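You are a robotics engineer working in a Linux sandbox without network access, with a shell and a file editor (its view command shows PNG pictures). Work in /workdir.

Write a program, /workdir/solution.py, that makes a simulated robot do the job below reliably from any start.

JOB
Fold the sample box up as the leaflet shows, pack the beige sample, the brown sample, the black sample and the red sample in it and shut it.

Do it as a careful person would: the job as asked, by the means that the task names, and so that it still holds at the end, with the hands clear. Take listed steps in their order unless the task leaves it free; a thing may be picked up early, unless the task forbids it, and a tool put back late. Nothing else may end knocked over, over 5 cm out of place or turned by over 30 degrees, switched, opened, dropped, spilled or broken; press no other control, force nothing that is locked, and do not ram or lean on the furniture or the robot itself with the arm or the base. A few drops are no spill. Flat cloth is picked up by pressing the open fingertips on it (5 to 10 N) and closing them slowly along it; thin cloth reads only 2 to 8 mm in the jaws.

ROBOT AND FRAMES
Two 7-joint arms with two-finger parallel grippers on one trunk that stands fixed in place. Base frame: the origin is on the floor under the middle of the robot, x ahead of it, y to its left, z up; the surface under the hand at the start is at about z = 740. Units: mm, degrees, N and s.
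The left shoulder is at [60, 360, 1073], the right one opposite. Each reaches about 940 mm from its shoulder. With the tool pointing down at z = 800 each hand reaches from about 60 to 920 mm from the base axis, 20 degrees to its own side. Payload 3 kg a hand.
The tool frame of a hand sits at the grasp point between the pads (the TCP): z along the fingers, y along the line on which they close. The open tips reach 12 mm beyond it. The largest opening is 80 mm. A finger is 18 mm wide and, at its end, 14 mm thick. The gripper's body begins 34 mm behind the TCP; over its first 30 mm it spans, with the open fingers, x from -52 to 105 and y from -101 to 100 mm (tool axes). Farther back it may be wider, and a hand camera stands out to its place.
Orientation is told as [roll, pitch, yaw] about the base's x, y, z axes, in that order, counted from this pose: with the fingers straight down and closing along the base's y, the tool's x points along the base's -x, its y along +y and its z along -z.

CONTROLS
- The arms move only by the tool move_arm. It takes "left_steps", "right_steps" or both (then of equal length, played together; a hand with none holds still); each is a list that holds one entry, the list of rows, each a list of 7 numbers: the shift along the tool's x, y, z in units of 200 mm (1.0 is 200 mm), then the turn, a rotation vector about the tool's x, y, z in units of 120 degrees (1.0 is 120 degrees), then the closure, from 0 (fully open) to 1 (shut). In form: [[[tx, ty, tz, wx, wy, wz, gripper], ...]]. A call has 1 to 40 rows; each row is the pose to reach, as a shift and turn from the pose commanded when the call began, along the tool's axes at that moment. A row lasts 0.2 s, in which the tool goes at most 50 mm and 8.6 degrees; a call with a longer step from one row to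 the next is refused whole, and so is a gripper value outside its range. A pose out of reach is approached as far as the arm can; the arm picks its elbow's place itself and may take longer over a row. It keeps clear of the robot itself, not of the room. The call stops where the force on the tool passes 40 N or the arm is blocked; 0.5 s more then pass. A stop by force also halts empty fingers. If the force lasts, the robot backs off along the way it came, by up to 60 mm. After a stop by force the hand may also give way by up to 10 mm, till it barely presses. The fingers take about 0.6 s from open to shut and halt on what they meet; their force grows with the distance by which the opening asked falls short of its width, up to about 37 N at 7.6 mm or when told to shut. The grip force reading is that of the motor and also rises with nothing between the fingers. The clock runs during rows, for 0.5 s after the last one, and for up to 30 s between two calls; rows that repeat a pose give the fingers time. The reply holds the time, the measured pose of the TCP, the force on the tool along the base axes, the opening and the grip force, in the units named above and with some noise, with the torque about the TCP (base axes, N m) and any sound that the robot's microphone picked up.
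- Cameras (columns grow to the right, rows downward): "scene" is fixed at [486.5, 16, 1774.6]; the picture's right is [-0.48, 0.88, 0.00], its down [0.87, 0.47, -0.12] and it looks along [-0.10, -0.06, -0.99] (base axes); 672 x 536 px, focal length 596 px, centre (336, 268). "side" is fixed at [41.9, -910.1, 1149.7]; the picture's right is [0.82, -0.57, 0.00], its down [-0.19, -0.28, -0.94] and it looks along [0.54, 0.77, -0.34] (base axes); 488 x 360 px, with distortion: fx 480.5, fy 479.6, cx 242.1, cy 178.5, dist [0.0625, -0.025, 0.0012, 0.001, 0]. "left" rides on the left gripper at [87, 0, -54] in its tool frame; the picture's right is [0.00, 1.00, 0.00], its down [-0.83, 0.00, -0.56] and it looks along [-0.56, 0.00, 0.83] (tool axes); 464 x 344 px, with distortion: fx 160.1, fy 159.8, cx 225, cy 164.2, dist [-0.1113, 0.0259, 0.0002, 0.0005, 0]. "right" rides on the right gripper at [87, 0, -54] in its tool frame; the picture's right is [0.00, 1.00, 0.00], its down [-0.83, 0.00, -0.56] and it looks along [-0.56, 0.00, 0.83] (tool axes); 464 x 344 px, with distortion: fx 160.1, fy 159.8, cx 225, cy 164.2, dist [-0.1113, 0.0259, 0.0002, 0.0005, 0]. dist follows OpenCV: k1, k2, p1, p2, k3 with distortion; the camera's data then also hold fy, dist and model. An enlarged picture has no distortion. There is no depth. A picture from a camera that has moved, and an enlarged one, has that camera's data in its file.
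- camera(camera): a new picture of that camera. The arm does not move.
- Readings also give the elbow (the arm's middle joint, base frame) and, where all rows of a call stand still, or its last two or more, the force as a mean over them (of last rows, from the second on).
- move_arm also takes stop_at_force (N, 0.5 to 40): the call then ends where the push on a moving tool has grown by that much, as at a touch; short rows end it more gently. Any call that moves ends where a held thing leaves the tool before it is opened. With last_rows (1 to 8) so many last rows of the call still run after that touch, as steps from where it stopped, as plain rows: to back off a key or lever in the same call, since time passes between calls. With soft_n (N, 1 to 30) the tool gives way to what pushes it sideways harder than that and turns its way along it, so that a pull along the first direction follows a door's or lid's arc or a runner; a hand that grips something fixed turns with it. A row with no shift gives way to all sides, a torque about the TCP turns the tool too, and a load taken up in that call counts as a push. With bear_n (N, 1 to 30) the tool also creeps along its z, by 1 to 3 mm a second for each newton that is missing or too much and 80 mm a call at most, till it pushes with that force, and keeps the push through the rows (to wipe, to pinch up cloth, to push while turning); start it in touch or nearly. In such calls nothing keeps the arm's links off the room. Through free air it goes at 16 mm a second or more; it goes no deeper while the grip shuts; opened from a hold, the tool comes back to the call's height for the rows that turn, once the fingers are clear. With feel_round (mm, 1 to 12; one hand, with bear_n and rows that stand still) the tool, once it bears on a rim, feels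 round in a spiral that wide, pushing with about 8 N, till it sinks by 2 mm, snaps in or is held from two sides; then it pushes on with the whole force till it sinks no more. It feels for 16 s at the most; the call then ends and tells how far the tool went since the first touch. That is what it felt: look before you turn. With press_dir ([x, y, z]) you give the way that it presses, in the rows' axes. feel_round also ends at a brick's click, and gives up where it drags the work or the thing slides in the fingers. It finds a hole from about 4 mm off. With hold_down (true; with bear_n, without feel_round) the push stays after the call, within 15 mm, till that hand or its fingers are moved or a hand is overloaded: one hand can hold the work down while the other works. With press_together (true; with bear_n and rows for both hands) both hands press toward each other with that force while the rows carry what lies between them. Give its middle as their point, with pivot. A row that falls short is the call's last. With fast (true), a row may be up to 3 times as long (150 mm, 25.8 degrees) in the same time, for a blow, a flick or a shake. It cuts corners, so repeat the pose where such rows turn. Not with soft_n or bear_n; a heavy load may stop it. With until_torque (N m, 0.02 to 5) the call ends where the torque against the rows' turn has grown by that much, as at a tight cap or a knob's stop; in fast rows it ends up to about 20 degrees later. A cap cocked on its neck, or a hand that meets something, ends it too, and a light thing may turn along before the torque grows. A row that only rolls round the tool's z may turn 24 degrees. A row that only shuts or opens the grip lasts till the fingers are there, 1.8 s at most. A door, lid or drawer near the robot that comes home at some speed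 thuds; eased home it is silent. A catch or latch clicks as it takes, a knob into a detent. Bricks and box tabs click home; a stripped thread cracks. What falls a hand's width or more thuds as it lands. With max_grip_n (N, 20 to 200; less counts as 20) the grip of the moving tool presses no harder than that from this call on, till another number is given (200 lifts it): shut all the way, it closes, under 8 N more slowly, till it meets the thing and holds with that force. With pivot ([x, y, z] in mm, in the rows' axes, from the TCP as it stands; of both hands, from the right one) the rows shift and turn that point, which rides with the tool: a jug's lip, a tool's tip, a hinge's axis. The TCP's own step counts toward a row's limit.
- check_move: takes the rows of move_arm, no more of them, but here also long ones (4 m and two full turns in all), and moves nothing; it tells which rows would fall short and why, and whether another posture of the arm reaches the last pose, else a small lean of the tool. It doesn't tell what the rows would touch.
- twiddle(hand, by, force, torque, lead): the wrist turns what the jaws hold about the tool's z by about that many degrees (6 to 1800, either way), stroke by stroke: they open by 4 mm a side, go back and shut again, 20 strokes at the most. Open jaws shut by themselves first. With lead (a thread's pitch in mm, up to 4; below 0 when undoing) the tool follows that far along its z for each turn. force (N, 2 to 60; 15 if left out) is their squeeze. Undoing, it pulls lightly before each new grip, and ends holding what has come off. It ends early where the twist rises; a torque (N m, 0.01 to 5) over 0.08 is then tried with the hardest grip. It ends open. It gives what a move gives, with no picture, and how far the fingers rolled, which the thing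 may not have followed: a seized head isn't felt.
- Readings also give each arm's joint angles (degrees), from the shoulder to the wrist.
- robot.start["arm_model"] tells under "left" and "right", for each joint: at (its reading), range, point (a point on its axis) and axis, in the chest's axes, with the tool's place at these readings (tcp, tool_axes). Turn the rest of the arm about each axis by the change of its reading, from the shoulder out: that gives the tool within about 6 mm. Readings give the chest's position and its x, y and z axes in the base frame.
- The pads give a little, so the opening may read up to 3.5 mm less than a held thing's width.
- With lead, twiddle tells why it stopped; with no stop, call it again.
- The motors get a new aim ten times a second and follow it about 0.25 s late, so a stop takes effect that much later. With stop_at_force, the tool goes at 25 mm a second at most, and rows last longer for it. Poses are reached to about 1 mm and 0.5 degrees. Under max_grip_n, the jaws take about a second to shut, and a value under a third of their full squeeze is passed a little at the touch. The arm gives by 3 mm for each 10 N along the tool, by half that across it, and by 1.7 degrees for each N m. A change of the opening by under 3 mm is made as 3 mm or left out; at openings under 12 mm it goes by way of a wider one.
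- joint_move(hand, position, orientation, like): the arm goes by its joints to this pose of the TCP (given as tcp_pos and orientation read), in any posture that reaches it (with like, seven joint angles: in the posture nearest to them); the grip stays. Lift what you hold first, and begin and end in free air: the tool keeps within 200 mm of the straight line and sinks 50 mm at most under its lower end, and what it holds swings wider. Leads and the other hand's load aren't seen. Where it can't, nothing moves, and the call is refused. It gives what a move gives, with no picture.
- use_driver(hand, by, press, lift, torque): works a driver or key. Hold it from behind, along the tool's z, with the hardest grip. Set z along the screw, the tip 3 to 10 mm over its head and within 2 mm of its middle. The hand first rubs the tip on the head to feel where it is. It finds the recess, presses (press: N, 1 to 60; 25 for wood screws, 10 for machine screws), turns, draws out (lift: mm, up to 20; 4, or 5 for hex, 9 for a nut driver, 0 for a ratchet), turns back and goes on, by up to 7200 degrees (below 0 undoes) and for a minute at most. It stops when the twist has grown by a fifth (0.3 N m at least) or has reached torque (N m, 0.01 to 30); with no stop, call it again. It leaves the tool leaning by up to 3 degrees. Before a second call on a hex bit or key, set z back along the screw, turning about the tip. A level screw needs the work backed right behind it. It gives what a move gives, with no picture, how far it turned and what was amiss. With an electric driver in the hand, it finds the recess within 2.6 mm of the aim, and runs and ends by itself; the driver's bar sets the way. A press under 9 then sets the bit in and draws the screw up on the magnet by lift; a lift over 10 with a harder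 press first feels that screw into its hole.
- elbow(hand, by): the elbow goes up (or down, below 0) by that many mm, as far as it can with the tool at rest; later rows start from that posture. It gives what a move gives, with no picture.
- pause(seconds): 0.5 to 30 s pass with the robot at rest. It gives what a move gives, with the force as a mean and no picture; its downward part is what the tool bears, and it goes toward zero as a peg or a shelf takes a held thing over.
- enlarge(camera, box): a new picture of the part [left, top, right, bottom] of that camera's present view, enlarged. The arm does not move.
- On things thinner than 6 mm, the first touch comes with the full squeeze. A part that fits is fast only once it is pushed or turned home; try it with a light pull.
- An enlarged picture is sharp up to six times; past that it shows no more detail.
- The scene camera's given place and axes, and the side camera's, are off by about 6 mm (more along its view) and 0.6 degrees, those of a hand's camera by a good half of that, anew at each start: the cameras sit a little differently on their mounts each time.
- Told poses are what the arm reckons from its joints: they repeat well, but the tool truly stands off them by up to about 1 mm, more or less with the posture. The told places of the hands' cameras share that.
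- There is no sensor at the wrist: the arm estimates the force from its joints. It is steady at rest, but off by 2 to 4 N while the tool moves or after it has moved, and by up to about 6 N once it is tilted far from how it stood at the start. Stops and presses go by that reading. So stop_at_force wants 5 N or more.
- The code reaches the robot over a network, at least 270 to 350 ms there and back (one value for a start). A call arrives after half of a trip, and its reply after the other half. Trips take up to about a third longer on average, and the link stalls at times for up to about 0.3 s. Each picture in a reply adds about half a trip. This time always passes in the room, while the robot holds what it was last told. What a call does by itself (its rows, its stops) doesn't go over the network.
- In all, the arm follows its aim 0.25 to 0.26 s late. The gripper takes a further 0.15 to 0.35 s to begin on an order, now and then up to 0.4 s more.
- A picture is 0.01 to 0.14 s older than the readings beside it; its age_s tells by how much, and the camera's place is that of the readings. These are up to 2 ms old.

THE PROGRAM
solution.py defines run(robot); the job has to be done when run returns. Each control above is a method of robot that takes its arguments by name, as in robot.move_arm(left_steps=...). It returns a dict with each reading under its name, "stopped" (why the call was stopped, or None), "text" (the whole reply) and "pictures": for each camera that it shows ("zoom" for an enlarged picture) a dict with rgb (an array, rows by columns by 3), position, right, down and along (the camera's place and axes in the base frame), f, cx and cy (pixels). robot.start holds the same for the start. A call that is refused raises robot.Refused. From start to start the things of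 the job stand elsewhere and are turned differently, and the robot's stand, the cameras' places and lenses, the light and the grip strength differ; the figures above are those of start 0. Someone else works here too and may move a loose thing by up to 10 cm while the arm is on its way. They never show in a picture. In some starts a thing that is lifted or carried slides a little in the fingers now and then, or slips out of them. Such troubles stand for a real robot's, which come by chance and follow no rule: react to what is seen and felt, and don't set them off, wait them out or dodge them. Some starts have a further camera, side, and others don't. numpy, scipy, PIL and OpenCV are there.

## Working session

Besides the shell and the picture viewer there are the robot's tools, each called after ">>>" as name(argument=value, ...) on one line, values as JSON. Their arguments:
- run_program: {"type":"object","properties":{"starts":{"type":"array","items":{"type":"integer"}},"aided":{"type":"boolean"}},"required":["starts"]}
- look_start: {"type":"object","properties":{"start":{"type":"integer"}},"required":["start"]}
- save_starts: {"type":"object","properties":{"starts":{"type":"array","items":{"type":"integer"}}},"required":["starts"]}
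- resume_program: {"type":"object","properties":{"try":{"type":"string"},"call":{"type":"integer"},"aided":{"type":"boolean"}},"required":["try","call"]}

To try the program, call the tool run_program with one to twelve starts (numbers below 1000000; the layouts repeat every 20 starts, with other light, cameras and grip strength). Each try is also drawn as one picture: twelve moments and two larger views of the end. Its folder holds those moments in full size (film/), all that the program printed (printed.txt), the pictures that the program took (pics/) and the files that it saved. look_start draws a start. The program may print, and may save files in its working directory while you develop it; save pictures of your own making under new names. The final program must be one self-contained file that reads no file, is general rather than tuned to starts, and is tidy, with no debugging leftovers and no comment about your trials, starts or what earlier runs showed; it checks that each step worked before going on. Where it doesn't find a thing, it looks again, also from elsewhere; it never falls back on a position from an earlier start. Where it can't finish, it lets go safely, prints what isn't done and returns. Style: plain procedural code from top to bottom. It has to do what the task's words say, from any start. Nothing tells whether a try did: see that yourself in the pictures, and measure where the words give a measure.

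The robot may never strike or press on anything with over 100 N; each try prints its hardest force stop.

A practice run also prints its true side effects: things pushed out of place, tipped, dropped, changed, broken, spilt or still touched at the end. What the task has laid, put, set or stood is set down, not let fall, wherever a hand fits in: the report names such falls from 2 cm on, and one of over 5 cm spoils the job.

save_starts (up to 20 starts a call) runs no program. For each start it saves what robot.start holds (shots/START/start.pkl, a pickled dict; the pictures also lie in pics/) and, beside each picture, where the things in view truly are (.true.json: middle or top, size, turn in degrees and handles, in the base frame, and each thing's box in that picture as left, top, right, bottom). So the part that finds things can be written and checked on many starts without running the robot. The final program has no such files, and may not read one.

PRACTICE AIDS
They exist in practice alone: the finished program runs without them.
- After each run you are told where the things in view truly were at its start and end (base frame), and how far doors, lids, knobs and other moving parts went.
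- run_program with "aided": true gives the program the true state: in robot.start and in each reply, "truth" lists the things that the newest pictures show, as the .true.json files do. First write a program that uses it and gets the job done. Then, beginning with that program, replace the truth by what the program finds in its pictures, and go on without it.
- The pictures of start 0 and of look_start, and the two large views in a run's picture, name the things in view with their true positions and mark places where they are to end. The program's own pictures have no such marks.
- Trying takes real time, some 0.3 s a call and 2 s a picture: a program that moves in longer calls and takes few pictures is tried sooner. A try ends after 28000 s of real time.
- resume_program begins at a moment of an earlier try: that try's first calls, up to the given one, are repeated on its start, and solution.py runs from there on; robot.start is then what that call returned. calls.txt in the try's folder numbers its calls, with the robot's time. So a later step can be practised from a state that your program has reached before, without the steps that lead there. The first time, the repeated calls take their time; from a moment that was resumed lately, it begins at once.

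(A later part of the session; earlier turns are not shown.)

```bash
cd /workdir && sed -n '/==== stage 3/,$p' runs/050_start3/log.txt | cut -c1-200
```

```text
==== stage 3 call 162
[163] LOC l [496.4 -18.6 1.9] err [-0.6 -0. -0.3] hits 68 0.86
[164] straighten_sides:971 322.1 L[-93.9 52.5 32.7] F[0 -1 2] w36.0 rF[-1 -2 29] | 
[165] straighten_sides:972 324.3 L[-70.2 52.1 32.5] F[-1 -1 0] w36.2 rF[-1 -2 28] | sN=89 
[166] straighten_sides:973 326.2 L[-83.4 52.2 89.8] F[1 1 -1] w36.0 rF[0 -2 27] | sN=86 
[167] straighten_sides:971 328.2 L[94.2 52.7 32.9] F[0 0 1] w36.0 rF[-1 -1 28] | 
[168] straighten_sides:972 330.5 L[70.7 52.7 32.6] F[0 -1 2] w36.0 rF[-1 -2 28] | sF=90 
[169] straighten_sides:973 332.3 L[84.6 53.2 89.5] F[0 -1 0] w36.0 rF[0 -2 29] | sF=85 
[170] lock_front_wall:1013 joint 335.3 L[45.4 170.4 130.2] F[1 -1 1] w36.0 q[-48 46 73 126 -51 58 59] rF[-1 -2 28] | 
[171] lock_front_wall:1013 336.9 L[45. 170.2 130.4] F[1 -1 1] w0.0 rF[-1 -2 28] | 
OUT inner wall true 0.3
[173] touch_table:895 339.7 L[44.6 203.9 3.9] F[0 0 2] w0.0 rF[2 -1 28] | 
[174] touch_table:897 342.0 L[44.5 204.6 1.3] F[-1 0 2] w0.0 rF[2 -1 28] | | 7 (left hand): touch
[175] raise_front_wall:998 346.6 L[46.3 166.9 52.5] F[4 3 2] w0.0 rF[-1 -3 28] | fw=4 top=38 in=23 
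[176] raise_front_wall:1001 349.5 L[45.2 154. 21.3] F[0 -1 0] w80.0 rF[-1 -3 29] | fw=0 top=15 in=7 
[177] raise_front_wall:1002 357.4 L[57.6 43.9 85.4] F[0 1 5] w80.0 rF[-1 -3 28] | sF=82 sN=84 efF=87 fw=77 top=30 in=16 
[178] raise_front_wall:1004 360.6 L[58.4 119.2 144.7] F[0 0 2] w80.0 rF[0 -2 28] | efF=84 top=18 in=9 
[179] raise_front_wall:1005 362.5 L[45.2 169.8 130.5] F[0 -2 2] w80.0 rF[-1 -3 28] | 
[181] lock_front_wall:1018 365.9 L[58.1 162.3 56.5] F[2 0 0] w69.6 rF[-1 -2 28] | fw=53 top=20 
[182] lock_front_wall:1019 369.5 L[58.6 80. 39.7] F[1 3 7] w69.8 rF[0 -2 28] | efF=98 efN=100 fw=91 top=51 in=38 
[183] lock_front_wall:1021 372.0 L[58.4 68.1 44.1] F[1 0 4] w44.3 rF[-1 -2 28] | sF=84 efN=97 top=58 in=33 
[184] lock_front_wall:1022 374.0 L[57.7 63.4 25.3] F[1 -1 4] w44.3 rF[-1 -1 28] | sF=87 efF=92 efN=92 fw=89 top=67 in=64 
[185] lock_front_wall:1023 376.7 L[51.9 68.8 10.2] F[1 -1 3] w29.4 rF[-1 -2 28] | efF=90 efN=90 top=75 in=80 
[186] lock_front_wall:1024 379.5 L[51.9 78.2 8.8] F[0 6 1] w9.1 rF[0 -2 28] | sF=88 top=72 in=108 
[187] lock_front_wall:1025 381.2 L[51.9 78.3 8.8] F[0 2 0] w9.1 rF[-1 -2 28] | 
[188] lock_front_wall:1028 383.6 L[52.1 78.1 8.7] F[-6 8 22] w9.1 rF[1 -2 27] | 
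[189] lock_front_wall:1029 385.4 L[52.3 77.3 6.1] F[-1 1 3] w34.2 rF[0 -2 28] | top=80 in=99 heard: click, click
[190] lock_front_wall:1030 386.7 L[51.8 77.4 74.3] F[1 -1 1] w34.2 rF[0 -2 28] | 
==== stage 4 call 190
[191] withdraw:248 387.9 L[55.5 76.8 113.5] F[-1 -1 2] w34.2 rF[-1 -2 28] | sN=89 
[192] withdraw:252 390.0 L[8.4 289.1 130.6] F[0 0 0] w34.2 rF[-1 -5 28] | 
[193] withdraw:248 392.0 R[-6.5 -103.3 33.5] F[1 1 0] w80.0 | 
[194] withdraw:252 395.6 R[-10.8 -399.5 131.1] F[0 1 -1] w80.0 | 
[195] hold_down:869 joint 399.5 R[20. -268.3 130.4] F[-1 1 -1] w80.0 q[-82 56 81 139 -57 48 -52] | 
[196] hold_down:869 401.1 R[20. -268.4 130.4] F[-1 0 -1] w0.0 | 
[197] LOC r [497.2 -20.8 1.6] err [0.5 -1.4 -0.3] hits 146 1.00
[198] hold_down:871 403.8 R[19.6 -268.1 9.2] F[0 0 0] w0.0 | 
[199] hold_down:873 405.6 R[19.8 -268.2 5.3] F[-7 -2 26] w0.0 | 
[200] press_down:239 407.3 R[19.8 -268.2 5.2] F[-7 -2 27] w0.0 | 
[201] press_down:239 408.9 R[19.9 -268.2 5.2] F[-2 -1 28] w0.0 | 
[202] inspect:885 joint 411.8 L[0.5 -109.9 150.3] F[2 0 1] w34.2 q[-11 60 71 103 -61 59 -8] rF[-2 0 28] | 
[203] inspect:885 413.2 L[0.2 -110.1 150. ] F[2 0 1] w0.0 rF[-2 -1 28] | 
[204] LOC l [497. -20.1 1.6] err [0.3 -0.7 -0.2] hits 107 0.91
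[205] crease:923 joint 415.3 L[-141.3 -215.9 100.5] F[1 -1 2] w0.0 q[6 68 70 100 -72 60 11] rF[0 1 27] | 
[206] touch_table:895 417.4 L[-141.6 -216.4 3.1] F[0 0 1] w0.0 rF[-2 -1 28] | 
[207] touch_table:897 420.0 L[-141.2 -215.8 1.5] F[1 0 0] w0.0 rF[-2 -1 28] | | 9 (left hand): touch
[208] crease:928 423.0 L[-123.3 -215.7 24.2] F[-12 5 1] w0.0 rF[2 -1 26] | wN=37 box[2.2 0.7 -0. ] 
[209] crease:930 425.3 L[-138.7 -215.9 3.5] F[1 0 1] w0.0 rF[4 -1 29] | wN=14 box[2.2 0.7 -0. ] 
[210] crease:933 427.5 L[-124.8 -216. 15.5] F[-6 2 0] w0.0 rF[4 -1 28] | wN=34 box[2.2 0.7 -0. ] 
[211] crease:935 429.6 L[-104.9 -216.3 30.6] F[-6 2 6] w0.0 rF[4 -1 28] | wN=73 box[2.2 0.7 -0. ] 
[212] crease:936 431.8 L[-67.9 -216.9 16. ] F[3 -1 5] w0.0 rF[4 -1 28] | wN=154 box[2.2 0.7 -0. ] 
[213] crease:937 pause 438.7 lF[3 -2 4] rF[3 -1 29] | box[2.2 0.7 -0. ] 
[214] crease:939 441.5 L[-118. -215.6 99.1] F[0 -1 1] w0.0 rF[3 -1 29] | wN=91 box[2.2 0.7 -0. ] 
PRINT fold the near wing: the finger missed the panel
[215] withdraw:248 442.8 L[-117.5 -210.1 139.8] F[1 -1 0] w0.0 rF[4 -1 28] | box[2.2 0.7 -0. ] 
[216] withdraw:252 447.0 L[7.7 287.5 140.3] F[-1 -2 1] w0.0 rF[2 -2 27] | box[2.1 0.8 -0. ] 
[217] withdraw:248 448.3 R[17.7 -281. 31.8] F[1 1 -1] w0.0 | 
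[218] withdraw:252 450.3 R[-12. -396.3 130.3] F[1 2 0] w0.0 | 
[219] withdraw:252 452.3 L[7.7 289.1 139.6] F[1 -2 0] w0.0 | 
[220] withdraw:252 453.6 R[-10.8 -396. 131.3] F[0 1 0] w0.0 | 
[221] hold_down:869 joint 455.3 R[20.2 -267.8 130. ] F[1 1 0] w0.0 q[-82 56 81 140 -57 48 -51] | 
[222] LOC r [499.2 -21.3 1.1] err [1.2 -1.7 -0.3] hits 103 1.00
[223] hold_down:871 458.0 R[19.4 -268.5 9.3] F[0 2 -1] w0.0 | box[-1.2 1.7 0.3] 
[224] hold_down:873 459.8 R[20.4 -267.9 5.3] F[-6 -1 26] w0.0 | box[-1.2 1.7 0.3] 
[225] press_down:239 461.5 R[20.5 -267.8 5.3] F[-7 -1 29] w0.0 | box[-1.2 1.7 0.3] 
[226] press_down:239 463.1 R[20.5 -267.9 5.3] F[-1 1 27] w0.0 | box[-1.1 1.7 0.3] 
[227] inspect:885 joint 466.2 L[-0. -109.7 149.8] F[-1 -1 0] w0.0 q[-11 60 71 103 -62 60 -8] rF[-1 2 27] | box[-0.8 1.5 0.3] 
[228] LOC l [497.9 -22.3 2. ] err [-0.5 -2.6 0.6] hits 70 0.89
[229] crease:923 joint 468.3 L[-141.6 -215.8 99.9] F[0 0 0] w0.0 q[7 69 70 99 -72 60 11] rF[0 2 27] | box[0.5 2.6 -0.6] 
[230] touch_table:895 470.4 L[-141.9 -215.9 4.5] F[0 0 1] w0.0 rF[-1 1 27] | box[0.5 2.6 -0.6] 
[231] touch_table:897 473.2 L[-141.8 -216.3 1.7] F[0 -2 2] w0.0 rF[-1 1 27] | box[0.5 2.6 -0.6] | 10 (left hand): touch
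[232] crease:928 476.3 L[-116.5 -216.1 24.6] F[-1 -2 0] w0.0 rF[-1 1 27] | box[0.5 2.6 -0.6] 
[233] crease:930 478.6 L[-137.7 -215.9 3.3] F[0 -2 1] w0.0 rF[-1 1 28] | box[0.5 2.6 -0.6] 
[234] crease:933 480.8 L[-120.8 -216.3 16.9] F[0 -1 -1] w0.0 rF[-1 1 27] | box[0.5 2.6 -0.6] 
[235] crease:935 482.9 L[-101.5 -216.2 28.8] F[-1 0 0] w0.0 rF[-1 1 27] | box[0.5 2.6 -0.6] 
[236] crease:936 485.1 L[-68.8 -216.8 14.3] F[-4 1 1] w0.0 rF[-1 1 27] | wN=160 box[0.5 2.6 -0.6] 
[237] crease:937 pause 492.0 lF[-3 0 1] rF[0 1 27] | box[0.9 2.6 -0.7] 
[238] crease:939 494.8 L[-116.5 -216.1 99.9] F[-1 1 0] w0.0 rF[-1 1 27] | wN=95 box[0.9 2.6 -0.7] 
PRINT fold the near wing: the finger missed the panel
[239] withdraw:248 496.2 L[-117. -210.9 139.2] F[1 -1 0] w0.0 rF[-1 1 27] | box[0.9 2.6 -0.7] 
[240] withdraw:252 500.4 L[11.6 289.5 138.2] F[0 -1 0] w0.0 rF[-1 1 27] | box[1.1 2.8 -0.7] 
[241] withdraw:248 501.7 R[15.4 -279.4 31.6] F[0 0 -1] w0.0 | box[0.1 1.8 -0.7] 
[242] withdraw:252 504.5 R[-13.6 -393.5 131.1] F[-1 1 0] w0.0 | box[-0.1 1.7 -0.7] 
[243] withdraw:252 506.5 L[10.3 291.1 137.9] F[1 -2 0] w0.0 | box[0.1 1.8 -0.7] 
[244] withdraw:252 508.5 R[-14.5 -394.1 130.8] F[-1 1 1] w0.0 | box[0.1 1.8 -0.7] 
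[245] hold_down:869 joint 510.9 R[19.1 -268.7 130.1] F[0 1 0] w0.0 q[-82 56 81 139 -57 48 -52] | box[0.1 1.8 -0.7] 
[246] LOC r [498.5 -22. 1. ] err [0.5 -1.5 -0.3] hits 102 1.00
[247] hold_down:871 514.3 R[20.3 -267.3 9.1] F[0 1 -1] w0.0 | 
[248] hold_down:873 516.1 R[20.3 -267. 5.3] F[-7 1 23] w0.0 | 
[249] press_down:239 517.8 R[20.4 -266.9 5.2] F[-7 1 27] w0.0 | 
[250] press_down:239 519.5 R[20.4 -267. 5.2] F[-2 3 28] w0.0 | 
[251] inspect:885 joint 522.5 L[-0.5 -109.7 150.3] F[2 1 0] w0.0 q[-11 60 71 103 -62 60 -8] rF[-1 1 28] | 
[252] LOC l [498. -23. 1.7] err [-0.3 -2.3 0.5] hits 70 0.89
[253] crease:923 joint 524.6 L[-141.3 -215.7 100.2] F[2 -1 1] w0.0 q[7 69 70 100 -72 60 11] rF[1 2 27] | box[0.3 2.3 -0.5] 
[254] touch_table:895 526.7 L[-141.6 -215.9 3.8] F[0 0 2] w0.0 rF[-1 1 28] | box[0.3 2.3 -0.5] 
[255] touch_table:897 529.5 L[-142.3 -215.9 1.4] F[0 0 1] w0.0 rF[-1 1 28] | box[0.3 2.3 -0.5] | 10 (left hand): touch
[256] crease:928 532.5 L[-116.7 -216.8 24.6] F[1 -1 0] w0.0 rF[-1 1 28] | box[0.3 2.3 -0.5] 
[257] crease:930 534.8 L[-138. -216.3 3.9] F[1 -1 1] w0.0 rF[-1 1 28] | box[0.3 2.3 -0.5] 
[258] crease:933 537.0 L[-120.6 -216.5 17. ] F[1 0 0] w0.0 rF[-1 1 28] | box[0.3 2.3 -0.5] 
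[259] crease:935 539.1 L[-101.7 -216.7 29.3] F[0 0 0] w0.0 rF[-1 0 28] | box[0.3 2.3 -0.5] 
[260] crease:936 541.3 L[-69.2 -217. 14.2] F[-4 -1 3] w0.0 rF[-1 1 28] | wN=159 box[0.3 2.3 -0.5] 
[261] crease:937 pause 548.2 lF[-3 -1 3] rF[0 1 27] | box[0.3 2.3 -0.5] 
[262] crease:939 551.0 L[-118. -216.5 100.3] F[-1 -1 1] w0.0 rF[0 1 27] | wN=95 box[0.3 2.3 -0.5] 
[263] inspect:885 joint 552.7 L[-0.1 -109.7 150.1] F[0 0 0] w0.0 q[-11 62 72 102 -63 61 -7] rF[0 3 27] | box[0.3 2.3 -0.5] 
[264] LOC l [498. -23.1 1.7] err [-0.3 -2.4 0.5] hits 71 0.89
[265] withdraw:252 556.9 L[7.7 290.7 150.5] F[0 0 1] w0.0 rF[-1 1 28] | box[0.3 2.5 -0.5] 
[266] withdraw:248 558.2 R[15.5 -279. 31.7] F[1 1 -1] w0.0 | box[-0.4 1.5 -0.6] 
[267] withdraw:252 560.2 R[-12.3 -393.4 131.2] F[-1 1 0] w0.0 | box[-0.4 1.5 -0.6] 
[268] hold_down:869 joint 564.3 L[0.2 -165. 130.1] F[-1 2 -1] w0.0 q[-3 63 65 97 -61 50 -8] | box[-0.4 1.6 -0.6] 
[269] LOC l [498.6 -23.3 1.3] err [1. -1.8 0.2] hits 89 0.86
[270] hold_down:871 566.9 L[-0.4 -165.1 8.9] F[0 0 1] w0.0 | box[-1. 1.8 -0.2] 
[271] hold_down:873 568.8 L[0.2 -164.9 5.1] F[-3 6 20] w0.0 | box[-1.1 1.6 -0.2] 
[272] press_down:239 570.4 L[0.2 -165. 5. ] F[-5 9 28] w0.0 | box[-1.1 1.6 -0.2] 
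[273] press_down:239 572.1 L[0.3 -165. 5. ] F[-2 0 28] w0.0 | box[-1.1 1.6 -0.2] 
[274] inspect:885 joint 574.6 R[39.3 -280.4 140.2] F[0 0 1] w0.0 q[-78 50 81 136 -57 51 -49] lF[-2 1 28] | box[-1.1 1.6 -0.2] 
[275] LOC r [498.8 -23.3 0.8] err [1.2 -1.6 -0.3] hits 84 1.00
[276] crease:923 joint 576.8 R[140.8 -240.8 99.7] F[1 1 0] w0.0 q[-59 68 75 114 -69 63 -45] lF[-2 -1 28] | box[-1.2 1.6 0.3] 
[277] touch_table:895 579.6 R[141.7 -239.3 3.8] F[0 2 0] w0.0 lF[-2 0 28] | box[-1.2 1.6 0.3] 
[278] touch_table:897 582.3 R[141.9 -239.5 1.5] F[0 1 0] w0.0 lF[-2 0 28] | box[-1.1 1.6 0.3] | 9 (right hand): touch
[279] crease:928 585.4 R[120.3 -242.5 26.9] F[11 -2 2] w0.0 lF[-5 2 29] | wF=42 
[280] crease:930 587.6 R[137.8 -240.5 3.5] F[0 0 0] w0.0 lF[-5 1 29] | wF=17 
[281] crease:933 589.9 R[122.4 -240.1 16.6] F[6 0 -2] w0.0 lF[-5 2 29] | wF=39 
[282] crease:935 591.9 R[102.6 -239.9 29.8] F[6 3 1] w0.0 lF[-5 1 28] | wF=75 
[283] crease:936 594.2 R[68.3 -239.6 15.4] F[-1 0 4] w0.0 lF[-5 1 28] | wF=154 
[284] crease:937 pause 601.0 lF[-5 1 28] rF[-1 1 3] | 
[285] crease:939 603.9 R[117.7 -240.3 100.2] F[-1 0 -1] w0.0 lF[-4 1 28] | wF=91 
PRINT fold the far wing: the finger missed the panel
[286] withdraw:252 606.1 R[-7.1 -394.6 130.1] F[0 1 0] w0.0 lF[-4 0 28] | 
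[287] withdraw:248 607.4 L[0.2 -151.6 29.5] F[0 -1 2] w0.0 | box[0.6 4. -0.9] 
[288] withdraw:252 610.8 L[2.9 290.4 130. ] F[0 -1 -1] w0.0 | box[0.7 4. -1. ] 
[289] withdraw:252 612.1 L[4.4 290.1 129.8] F[0 -1 0] w0.0 | box[0.7 4. -1. ] 
[290] withdraw:252 613.3 R[-5.2 -395.3 129.8] F[0 0 -1] w0.0 | box[0.7 4. -1. ] 
[291] hold_down:869 joint 616.7 L[0.1 -164.6 130.4] F[1 0 0] w0.0 q[-1 59 61 98 -55 47 -11] | box[0.6 4. -0.9] 
[292] LOC l [498.4 -22.4 0. ] err [-0.9 -3.1 0.1] hits 52 0.85
[293] hold_down:871 619.3 L[0.1 -164.9 9. ] F[0 -1 1] w0.0 | box[0.9 3.1 -0.1] 
[294] hold_down:873 621.1 L[0.4 -165.2 5.2] F[-3 4 19] w0.0 | box[1.3 2.2 -0.1] 
[295] press_down:239 622.8 L[0.4 -165.3 5.1] F[-5 6 27] w0.0 | box[1.3 2.2 -0.1] 
[296] press_down:239 624.4 L[0.5 -165.2 5.1] F[0 1 27] w0.0 | box[1.3 2.2 -0.1] 
[297] inspect:885 joint 626.2 R[40.5 -280.2 140.3] F[0 1 -1] w0.0 q[-79 50 82 137 -57 51 -48] lF[-1 0 28] | box[1.3 2.2 -0.1] 
[298] LOC r [499.6 -21.8 -0.2] err [-0.2 -1.6 -0.1] hits 43 1.00
[299] crease:923 joint 628.7 R[141.1 -239.6 100. ] F[-1 1 -1] w0.0 q[-54 54 66 116 -55 50 -49] lF[-1 -1 27] | box[0.2 1.6 0.1] 
[300] touch_table:895 630.8 R[141.6 -240.1 4.5] F[0 2 0] w0.0 lF[0 0 27] | box[0.2 1.6 0.1] 
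[301] touch_table:897 633.2 R[141.2 -239.8 1.8] F[0 1 0] w0.0 lF[-1 1 27] | box[0.2 1.6 0.1] | 8 (right hand): touch
[302] crease:928 636.2 R[116.5 -239.9 24.6] F[0 1 0] w0.0 lF[0 1 27] | box[0.2 1.6 0.1] 
[303] crease:930 638.5 R[137.8 -240.1 3.9] F[-1 1 0] w0.0 lF[-1 0 27] | box[0.2 1.6 0.1] 
[304] crease:933 640.7 R[121.1 -240.7 16.8] F[0 0 0] w0.0 lF[0 0 27] | box[0.2 1.6 0.1] 
[305] crease:935 642.8 R[101.6 -240.7 28.9] F[1 0 0] w0.0 lF[-1 0 27] | box[0.2 1.6 0.1] 
[306] crease:936 645.1 R[69.9 -240.5 14.4] F[4 0 1] w0.0 lF[-1 0 27] | wF=158 box[0.2 1.6 0.1] 
[307] crease:937 pause 651.9 lF[-1 0 27] rF[4 0 1] | box[0.2 1.6 0.1] 
[308] crease:939 654.8 R[117.2 -240.3 100.2] F[0 1 0] w0.0 lF[0 0 27] | wF=95 box[0.2 1.6 0.1] 
[309] inspect:885 joint 657.2 R[39.7 -279.9 140.1] F[1 1 0] w0.0 q[-79 49 82 137 -57 51 -47] lF[0 1 27] | box[0.2 1.6 0.1] 
[310] LOC r [500.2 -21.5 -0.3] err [0.4 -1.3 -0.3] hits 43 1.00
[311] LOC r [500.1 -21.5 -0.3] err [0.3 -1.3 -0.3] hits 43 1.00
[312] crease:923 joint 662.4 R[50. -341.1 100.3] F[0 2 0] w0.0 q[-73 46 72 131 -57 55 -142] lF[0 0 27] | 
[313] touch_table:895 664.4 R[50.3 -340.2 4. ] F[-1 1 0] w0.0 lF[-1 0 27] | 
[314] touch_table:897 666.5 R[49.6 -341.1 1.3] F[-1 1 0] w0.0 lF[-1 0 27] | | 6 (right hand): touch
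[315] crease:928 669.5 R[51.7 -319.9 25.2] F[1 -10 4] w0.0 lF[-1 3 28] | flap=42 box[-1.5 2.3 0.9] 
[316] crease:930 671.8 R[50.6 -337.8 3.4] F[0 1 0] w0.0 lF[-1 3 28] | flap=17 box[-1.5 2.3 0.9] 
[317] crease:933 673.7 R[49.9 -322.4 16. ] F[-2 -5 -1] w0.0 lF[-1 4 28] | flap=38 box[-1.5 2.3 0.9] 
[318] crease:935 675.8 R[50.6 -302. 28.9] F[-1 -3 3] w0.0 lF[-1 3 28] | flap=76 box[-1.8 2.3 0.9] 
[319] crease:936 678.2 R[51.2 -275.2 21.2] F[-1 0 4] w0.0 lF[-1 3 27] | flap=129 box[-1.8 2.3 0.9] 
[320] crease:937 pause 683.1 lF[0 3 27] rF[-1 0 4] | box[-1.8 2.3 0.9] 
[321] crease:939 685.7 R[50.9 -316.5 99.4] F[1 1 1] w0.0 lF[0 2 27] | flap=75 box[-1.8 2.3 0.9] 
[322] inspect:885 joint 688.9 R[40.2 -279.9 139.8] F[1 1 0] w0.0 q[-79 49 82 137 -57 51 -47] lF[0 3 28] | box[-1.8 2.3 0.9] 
[323] LOC r [500.1 -21.5 -0.3] err [1.8 -2.3 -0.9] hits 0 0.00 hits 0 0.00
PRINT fold the flap: the box was not seen clearly
[324] withdraw:252 691.3 R[2.5 -397.7 139.6] F[-1 1 0] w0.0 lF[2 3 27] | box[-1.8 2.3 0.9] 
[325] withdraw:248 692.5 L[-2.8 -153.9 29.4] F[-1 0 1] w0.0 | box[-2.9 4.3 0.9] 
[326] withdraw:252 696.8 L[-1.7 287.8 130.6] F[1 0 1] w0.0 | box[-2.8 4.5 0.8] 
[327] withdraw:252 698.8 L[-2.1 289.3 130.5] F[1 0 2] w0.0 | box[-2.8 4.5 0.8] 
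[328] withdraw:252 700.0 R[3. -396.9 139.6] F[-1 1 0] w0.0 | box[-2.8 4.5 0.8] 
[329] hold_down:869 joint 703.4 L[-0.2 -165.1 129.7] F[-1 0 0] w0.0 q[-1 58 61 98 -54 46 -13] | box[-2.9 4.3 0.9] 
[330] LOC l [500.1 -21.5 -0.3] err [2.9 -4.3 -0.9] hits 12 0.57 hits 9 0.47
PRINT fold the flap: the box was not seen clearly
[331] withdraw:252 708.1 L[-2.7 287.6 130. ] F[1 1 -1] w0.0 | box[-2.8 4.5 0.8] 
[332] withdraw:252 709.4 R[2.4 -396.3 139.8] F[-1 2 0] w0.0 | box[-2.8 4.5 0.8] 
[333] withdraw:252 711.4 L[-2.4 289.3 130.6] F[1 1 0] w0.0 | box[-2.8 4.5 0.8] 
[334] withdraw:252 712.6 R[2.4 -396.6 139.8] F[-1 1 0] w0.0 | box[-2.8 4.5 0.8] 
[335] hold_down:869 joint 716.7 L[0.6 -164.5 130.2] F[0 0 1] w0.0 q[-1 58 61 98 -54 46 -13] | box[-2.9 4.3 0.9] 
[336] LOC l [500.1 -21.5 -0.3] err [2.9 -4.3 -0.9] hits 11 0.52 hits 9 0.45
PRINT fold the flap: the box was not seen clearly
[337] withdraw:252 721.5 L[-3. 287.3 128.8] F[2 -2 0] w0.0 | box[-2.8 4.5 0.8] 
[338] withdraw:252 722.7 R[2.6 -396.6 139.5] F[-1 2 0] w0.0 | box[-2.8 4.5 0.8] 
PRINT Stopped: could not fold the flap. Not done: folding the wings and the flap, raising the back wall, packing the samples, shutting the lid.
[339] withdraw:252 724.0 L[-1.3 288.9 130.6] F[1 -1 0] w0.0 | box[-2.8 4.5 0.8] 
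[340] withdraw:252 725.2 R[2.7 -396.6 139.5] F[-1 2 0] w0.0 | box[-2.8 4.5 0.8] 
```

```bash
cd /workdir && grep -B2 -H "held thing left" runs/0[3-5]*/log.txt runs/0[3-5]*/printed.txt 2>/dev/null | cut -c1-230 | grep -v "^--" | head -60; sed -n '1,/==== stage 1/p' runs/050_start3/log.txt | grep -A12 'slide_blank' | cut -c1-200 | tail -22
```

```text
runs/034_start18/log.txt-[1] lift 275.4 L F[-1.6 -1.5  1.5] R tip[  -0.5 -101.2   17.6] err[ -2.1  -1.5 -11.9] F[ 0.2 -0.4 -0.8] w79.9 g0 | sF=90 sN=90 efN=92 ebF=85 ebN=84 fw=91 top=98 in=29  box[0. 1. 1.] dy0 tilt0 | 
runs/034_start18/log.txt-[2]  276.7 L F[-1.6 -1.7  0.9] R tip[  -1.3 -100.9   70.2] err[-0.8  0.3  0. ] F[1.1 0.7 0.7] w79.9 g0 | sF=90 sN=90 efN=91 ebF=85 ebN=84 fw=91 top=98 in=29  box[-1.  1.  1.] dy0 tilt0 | 
runs/034_start18/log.txt:[3] c1 278.9 L tip[59.1 68.3 18.7] err[0. 0. 0.] F[-0.6 -1.3 -1.7] w31.7 g2 R F[0.6 0.7 0.9] | sF=90 sN=90 efN=90 ebF=85 ebN=84 fw=90 top=98 in=46  box[0. 1. 1.] dy0 tilt0 | stopped in row 6 (left hand): t
runs/043_start18/log.txt-[55] down 523.0 L tip[177.1 331.6   6.9] err[ 0.  -0.4  0.9] F[-0.9  1.6 -1.1] w79.9 g0 R F[ 0.8  0.5 -0.7] | ebF=86 ebN=85 fw=89 top=84 in=95 bw=42 lid=4 flap=76 wF=91 wN=90  box[0. 0. 1.] dy0 tilt0 | 
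runs/043_start18/log.txt-[56] grip 525.1 L tip[177.  332.    6.7] err[-0.1  0.   0.7] F[-0.8  1.9 -1.4] w65.2 g24 R F[ 0.8  0.6 -0.7] | ebF=86 ebN=85 fw=89 top=84 in=95 bw=42 lid=4 flap=76 wF=91 wN=90  box[0. 0. 1.] dy0 tilt0 | 
runs/043_start18/log.txt:[57] carry 527.8 L tip[ 70.8 101.7  75.6] err[0. 0. 0.] F[-0.3  0.5 -0.6] w0.0 g9 R F[ 1.1  0.5 -1.2] | sF=90 sN=89 ebF=86 fw=89 top=84 in=95 lid=4 flap=76 wF=91 wN=90  box[0. 0. 1.] dy0 tilt0 | stopped in
runs/049_start8/log.txt-[26] take:758 50.0 L[121.3 495.3 4.2] F[1 1 -1] w65.0 | box[-1.1 1.6 -0. ] 
runs/049_start8/log.txt-[27] take:760 52.0 L[121.4 495.5 4.3] F[0 1 -1] w44.5 | box[-1.1 1.6 -0. ] 
runs/049_start8/log.txt:[28] park:798 53.5 L[135.1 527.6 29.4] F[0 0 -1] w34.4 | box[-1.1 1.6 -0. ] | 4 (left hand): the held thing left the tool
runs/049_start8/log.txt-[86] take:758 151.3 L[-83.5 364. 4.2] F[0 -1 -2] w65.0 | box[-1.3 1.7 0. ] 
runs/049_start8/log.txt-[87] take:760 153.5 L[-83.3 364.2 4.2] F[0 -1 -2] w44.5 | box[-1.3 1.7 0. ] 
runs/049_start8/log.txt:[88] park:798 155.6 L[34.7 380.3 29.2] F[0 0 -1] w16.0 | box[-1.3 1.7 0. ] | 6 (left hand): the held thing left the tool
runs/050_start0/log.txt-[201] lock_front_wall:1019 404.9 L[57.5 80. 38.6] F[0 1 0] w69.6 rF[1 -1 28] | 
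runs/050_start0/log.txt-[202] lock_front_wall:1021 407.3 L[58.9 72.9 42.2] F[0 10 -2] w47.9 rF[0 -3 29] | efF=86 efN=86 fw=69 top=15 in=96 
runs/050_start0/log.txt:[203] lock_front_wall:1022 409.6 L[58.1 64.3 25.2] F[1 3 0] w44.2 rF[0 -3 29] | efF=89 efN=89 fw=87 top=52 in=79 | 6 (left hand): the held thing left the tool
runs/050_start0/log.txt:PRINT lock the front wall: stopped in row 6 (left hand): the held thing left the tool; the commanded pose is now the measured one
runs/050_start0/log.txt-[220] lock_front_wall:1021 442.5 L[59.4 72.6 41.8] F[1 11 1] w48.8 rF[0 -6 27] | sF=84 efF=86 efN=86 fw=70 top=13 in=93 
runs/050_start0/log.txt-[221] lock_front_wall:1022 445.1 L[59.4 65.2 25.1] F[2 2 3] w45.5 rF[0 -4 27] | efF=89 efN=89 fw=86 top=30 in=96 
runs/050_start0/log.txt:[222] lock_front_wall:1023 448.0 L[53.2 71.4 11.5] F[0 3 0] w29.7 rF[0 -3 26] | sF=87 efF=91 efN=91 fw=90 top=60 in=93 box[-1.7 1.8 0.2] | 9 (left hand): the held thing left the tool
runs/050_start0/log.txt:PRINT lock the front wall: stopped in row 9 (left hand): the held thing left the tool; the commanded pose is now the measured one
runs/050_start3/log.txt-[25] take:758 46.0 L[58.5 264.5 4.3] F[1 1 -1] w80.0 | 
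runs/050_start3/log.txt-[26] take:760 48.1 L[58.5 264.5 4.3] F[0 1 -1] w65.4 | 
runs/050_start3/log.txt:[27] park:798 49.5 L[97.2 314. 29.2] F[2 -1 1] w45.4 | | 4 (left hand): the held thing left the tool
runs/050_start0/printed.txt-lock the front wall: stopped in row 2 (right hand): the force on the tool passed its limit at 40 N (the readings are from after the stop); the commanded pose is now the measured one
runs/050_start0/printed.txt:lock the front wall: stopped in row 6 (left hand): the held thing left the tool; the commanded pose is now the measured one
runs/050_start0/printed.txt:lock the front wall: stopped in row 9 (left hand): the held thing left the tool; the commanded pose is now the measured one
[66] slide_blank:834 116.8 L[0.8 40.5 14.3] F[0 2 1] w0.0 R[-1.4 -220.5 14. ] F[1 1 0] w0.0 | box[0.7 2.2 0.1] 
[67] slide_blank:835 118.3 L[1.4 39.8 6.8] F[-1 3 8] w0.0 R[-0.4 -220.3 6.7] F[-2 0 7] w0.0 | box[0.9 2. 0.2] 
[68] slide_blank:838 122.8 L[-10.7 130.3 5.8] F[2 -4 16] w0.0 R[-121.7 -102.1 7.3] F[1 -2 4] w0.0 | box[-53.8 66.9 -10.2] 
[69] slide_blank:840 124.4 L[-0.8 39.3 103.6] F[0 0 0] w0.0 R[-1.2 -220. 109.1] F[0 1 -1] w0.0 | box[11.9 -8.4 14.9] 
[70] LOC r [505.9 -30.7 14.7] err [-1. -2.3 -0.2] hits 268 0.99
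[71] slide_blank:834 126.6 L[0.3 39.5 14.3] F[-1 0 1] w0.0 R[0.4 -220.7 14. ] F[1 0 0] w0.0 | box[1. 2.2 0.2] 
[72] slide_blank:835 128.1 L[0.6 39.4 6.5] F[-3 2 9] w0.0 R[1.3 -220.3 6.5] F[0 0 8] w0.0 | box[1. 2.2 0.2] 
[73] slide_blank:838 130.6 L[0.7 48.4 5.5] F[-2 -2 15] w0.0 R[-62.3 -200.8 6.9] F[4 -1 5] w0.0 | box[-7.6 10.5 -7. ] 
[74] slide_blank:840 132.2 L[-0.7 38.2 105.2] F[0 0 -1] w0.0 R[0.7 -220.7 109.1] F[1 1 0] w0.0 | box[3. 0.5 7.6] 
[75] LOC r [497.3 -21.6 7.4] err [-0.7 -2.1 -0.2] hits 273 0.99
[76] slide_blank:834 134.4 L[-0.3 39.3 13.9] F[1 -1 1] w0.0 R[-0.6 -219.5 13.5] F[0 0 0] w0.0 | box[0.7 2.1 0.2] 
[77] slide_blank:835 135.9 L[0.2 39.9 6.2] F[-1 1 8] w0.0 R[0.7 -219. 6.7] F[-2 2 8] w0.0 | box[0.7 2.4 0.2] 
[78] slide_blank:838 137.7 L[1.3 40. 5.8] F[-3 2 14] w0.0 R[-28.7 -216.2 7.3] F[5 -1 4] w0.0 | box[-1.6 2.8 -3.2] 
[79] slide_blank:840 139.4 L[-1.3 39.4 105.7] F[0 -1 0] w0.0 R[0.4 -219.9 108.2] F[1 0 -1] w0.0 | box[0.4 1.3 4.2] 
[80] LOC r [494.7 -20.8 4. ] err [-0.7 -2.1 -0.3] hits 276 0.99
[81] slide_blank:834 141.6 L[-0.7 40.4 14.5] F[1 0 1] w0.0 R[0.6 -219.6 14.1] F[2 1 0] w0.0 | box[0.7 2.1 0.3] 
[82] slide_blank:835 143.1 L[-0.2 39.8 6.8] F[-1 1 7] w0.0 R[0.9 -220.1 6.3] F[0 -3 9] w0.0 | box[0.8 2.1 0.2] 
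[83] slide_blank:838 144.7 L[1.2 40. 6. ] F[-2 2 12] w0.0 R[-13.6 -218.7 6.5] F[6 -2 6] w0.0 | box[0.1 2.9 -1.9] 
[84] slide_blank:840 146.4 L[-1.5 38.7 106. ] F[-1 -1 1] w0.0 R[-0.2 -219. 107. ] F[0 1 0] w0.0 | box[-0.4 2.3 1.9] 
[85] LOC r [493.9 -19.8 1.7] err [-0.7 -2.1 -0.2] hits 279 1.00
work [495. -20. 0.] cam [-2.18 1.99 -3.74 0.28 0.14 0.48] [-0.73 1.69 -2.72 -0.17 0.06 0.02]
==== stage 1 call 85
```

View /workdir/runs/050_start3/film.png

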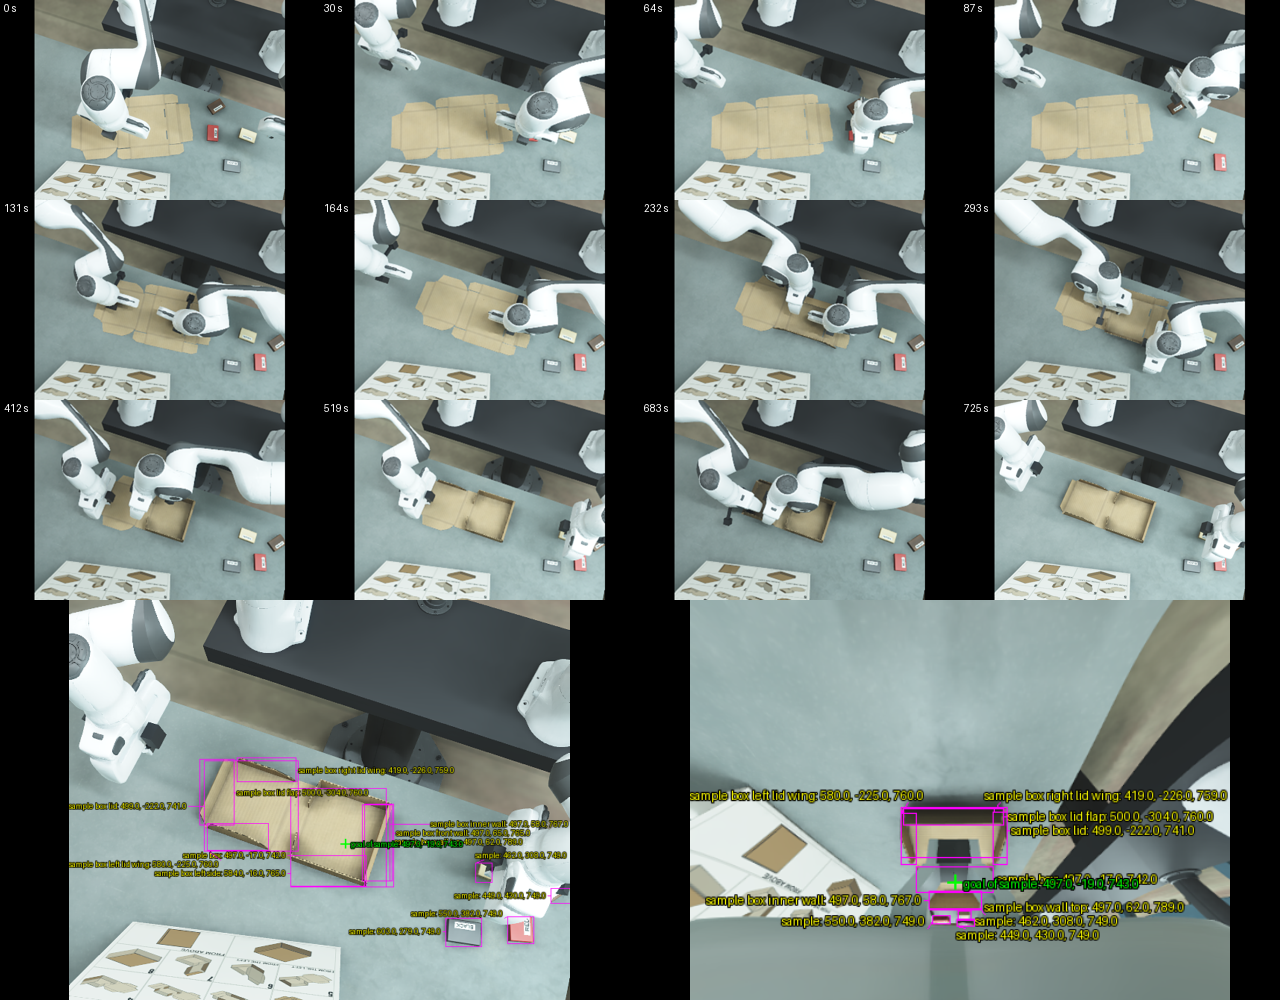

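```bash
cd /workdir && for r in 046_start0 048_start14 048_start5 050_start0; do echo $r; sed -n '1,/==== stage 1/p' runs/$r/log.txt | grep  'slide_blank\|LOC r' | cut -c1-190 | tail -14 | grep -v 'F\[[-0-9]* [-0-9]* [-012]*\] w0.0 R.*F\[[-0-9]* [-0-9]* [-012]*\]'; done
```

```text
046_start0
[80] slide_blank:822 137.6 L[0. 110. 6.3] F[-2 2 12] w0.0 R[-0.8 -199.3 6.6] F[-1 0 9] w0.0 | 
[81] slide_blank:825 139.8 L[34.9 184.4 8.1] F[1 0 3] w4.3 R[2.1 -114.4 8.9] F[2 2 -1] w0.0 | box[11.6 77.7 -3.3] | 7 (left hand): passed its limit at 40 N 
[83] LOC r [419. -92.4 7.7] err [1.2 -1.2 -0.1] hits 258 0.95
[85] slide_blank:822 145.1 L[0.3 109.2 6.7] F[-2 4 10] w0.3 R[0.1 -200.2 6.3] F[-1 0 11] w0.0 | 
[86] slide_blank:825 146.8 L[15.6 149.5 7.1] F[-1 3 7] w0.0 R[-10.1 -152.4 7.9] F[2 1 2] w0.0 | box[2.6 38.5 -2.5] | 5 (left hand): passed its limit at 40 N 
[88] LOC r [422.5 -55.1 5. ] err [1.1 -1.3 -0.2] hits 273 0.98
[90] slide_blank:822 152.0 L[-0.8 110.5 6.7] F[-3 5 9] w0.3 R[-0.7 -200. 6. ] F[0 0 9] w0.0 | 
[91] slide_blank:825 153.8 L[9. 140.6 5.8] F[-2 -9 16] w0.0 R[-17.3 -164.7 7.1] F[2 0 4] w0.0 | box[-1.1 29.4 -3. ] 
[93] LOC r [421.8 -25.4 1.8] err [1. -1. -0.2] hits 279 1.00
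048_start14
[61] slide_blank:820 joint 107.9 R[-0.3 -200.5 109.7] F[2 2 2] w0.0 q[-44 15 39 136 1 48 -7] | 
[62] slide_blank:820 joint 109.5 L[-0.8 109.6 110.6] F[-2 0 0] w65.4 q[0 33 44 118 -6 41 42] | 
[63] slide_blank:820 111.4 L[-0.1 110.5 110.2] F[0 0 -1] w0.0 | 
[64] LOC r [476.6 -166.3 7.5] err [-0.5 0.8 -0.2] hits 268 0.95
[66] slide_blank:828 115.0 L[0.3 110.2 6.4] F[-1 3 7] w0.0 R[-0.3 -199.2 6.4] F[0 0 10] w0.0 | 
[67] slide_blank:831 118.8 L[18.8 227.9 6.9] F[-2 -1 4] w0.0 R[-15.2 -72.3 7.9] F[1 2 3] w0.0 | box[-2.6 112.8 -3.2] | 16 (left hand): passed its limit at 40 N 
[68] slide_blank:833 120.5 L[0.1 82.5 108.7] F[-2 1 -3] w0.0 R[5.7 -220.1 109.7] F[2 2 1] w0.0 | box[8.7 -33. 4.4] 
[69] LOC r [473. -52.4 4.3] err [-0.7 0.6 -0.1] hits 230 0.82
[71] slide_blank:828 124.1 L[0.5 109.7 6.5] F[-3 3 8] w0.0 R[0.9 -200.2 6.5] F[-2 1 10] w0.0 | 
[72] slide_blank:831 126.3 L[2. 136.4 5.5] F[-2 -6 17] w0.0 R[-20.6 -167.5 7.1] F[3 -2 6] w0.0 | box[-5.2 24.9 -2.4] 
[74] LOC r [466.7 -24.3 1.7] err [-0.5 0.6 -0.3] hits 233 0.81
048_start5
[60] slide_blank:820 joint 105.6 R[-0.4 -200.3 109.9] F[1 0 0] w0.0 q[-13 -6 3 161 13 43 -23] | 
[61] slide_blank:820 joint 109.3 L[-0.3 109.9 110.5] F[1 1 -2] w80.0 q[3 31 46 124 -5 36 47] | 
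[62] slide_blank:820 111.6 L[-0.1 110. 110.4] F[1 1 -2] w0.0 | 
[63] LOC r [387.1 -198.8 -6.5] err [-0.9 -1.8 -0.3] hits 266 0.93
[65] slide_blank:828 115.2 L[0.1 110.6 6.2] F[-3 -1 9] w0.0 R[-0. -200.2 6.2] F[-2 1 11] w0.0 | box[0.9 1.8 0.3] 
[66] slide_blank:831 119.4 L[-49.5 252.4 8.1] F[-2 -8 6] w8.6 R[-21.8 -47.1 8.1] F[2 4 2] w0.0 | box[-19.4 145.2 5. ] | 17 (left hand): passed its limit at 40 N 
[68] LOC r [366.5 -56.7 -1.9] err [-1.1 -2.1 -0.3] hits 281 1.00
[70] slide_blank:828 124.8 L[0.1 110.2 6.3] F[-3 0 8] w0.0 R[-0.2 -199.9 6.1] F[-4 2 10] w0.0 | box[1.1 2.1 0.3] 
[71] slide_blank:831 126.8 L[-10.2 142.3 5.6] F[3 -7 17] w0.0 R[-1.2 -163.2 6.3] F[0 -3 8] w0.0 | box[-3.9 30.3 1.6] 
[73] LOC r [360.4 -27.5 -0.4] err [-1.4 -1.9 -0.2] hits 236 0.82
050_start0
[69] slide_blank:835 121.2 L[1.2 40.5 6.2] F[-2 2 9] w0.0 R[0.6 -220.8 6.3] F[0 1 8] w0.0 | 
[70] slide_blank:838 125.6 L[48.5 176.3 5.4] F[-4 -7 20] w0.0 R[0.3 -74.2 7.2] F[0 -1 6] w0.0 | box[13.6 121.7 -4.5] 
[72] LOC r [419.8 -45.2 6.7] err [0.7 -1.3 0. ] hits 259 0.94
[74] slide_blank:835 130.7 L[0.3 39.6 6.1] F[-3 3 8] w0.0 R[-0.7 -220.8 6.6] F[-1 1 7] w0.0 | 
[75] slide_blank:838 132.9 L[6.3 61.3 5.6] F[-2 -4 15] w0.0 R[-22.6 -194.6 7.1] F[5 -1 5] w0.0 | box[-0.5 21.5 -3.3] 
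[77] LOC r [419.4 -24.2 3.3] err [0.4 -1.5 -0.2] hits 272 0.99
[79] slide_blank:835 138.2 L[0. 40.6 6. ] F[0 2 11] w0.0 R[0. -219.1 6.4] F[0 0 8] w0.0 | 
[80] slide_blank:838 139.8 L[1.6 42.8 5.6] F[-3 -2 13] w0.0 R[-10.7 -215.4 7. ] F[6 -2 5] w0.0 | box[-1. 3.8 -1.7] 
[82] LOC r [418.8 -21.3 1.5] err [0.4 -1.3 -0.1] hits 272 0.99
```

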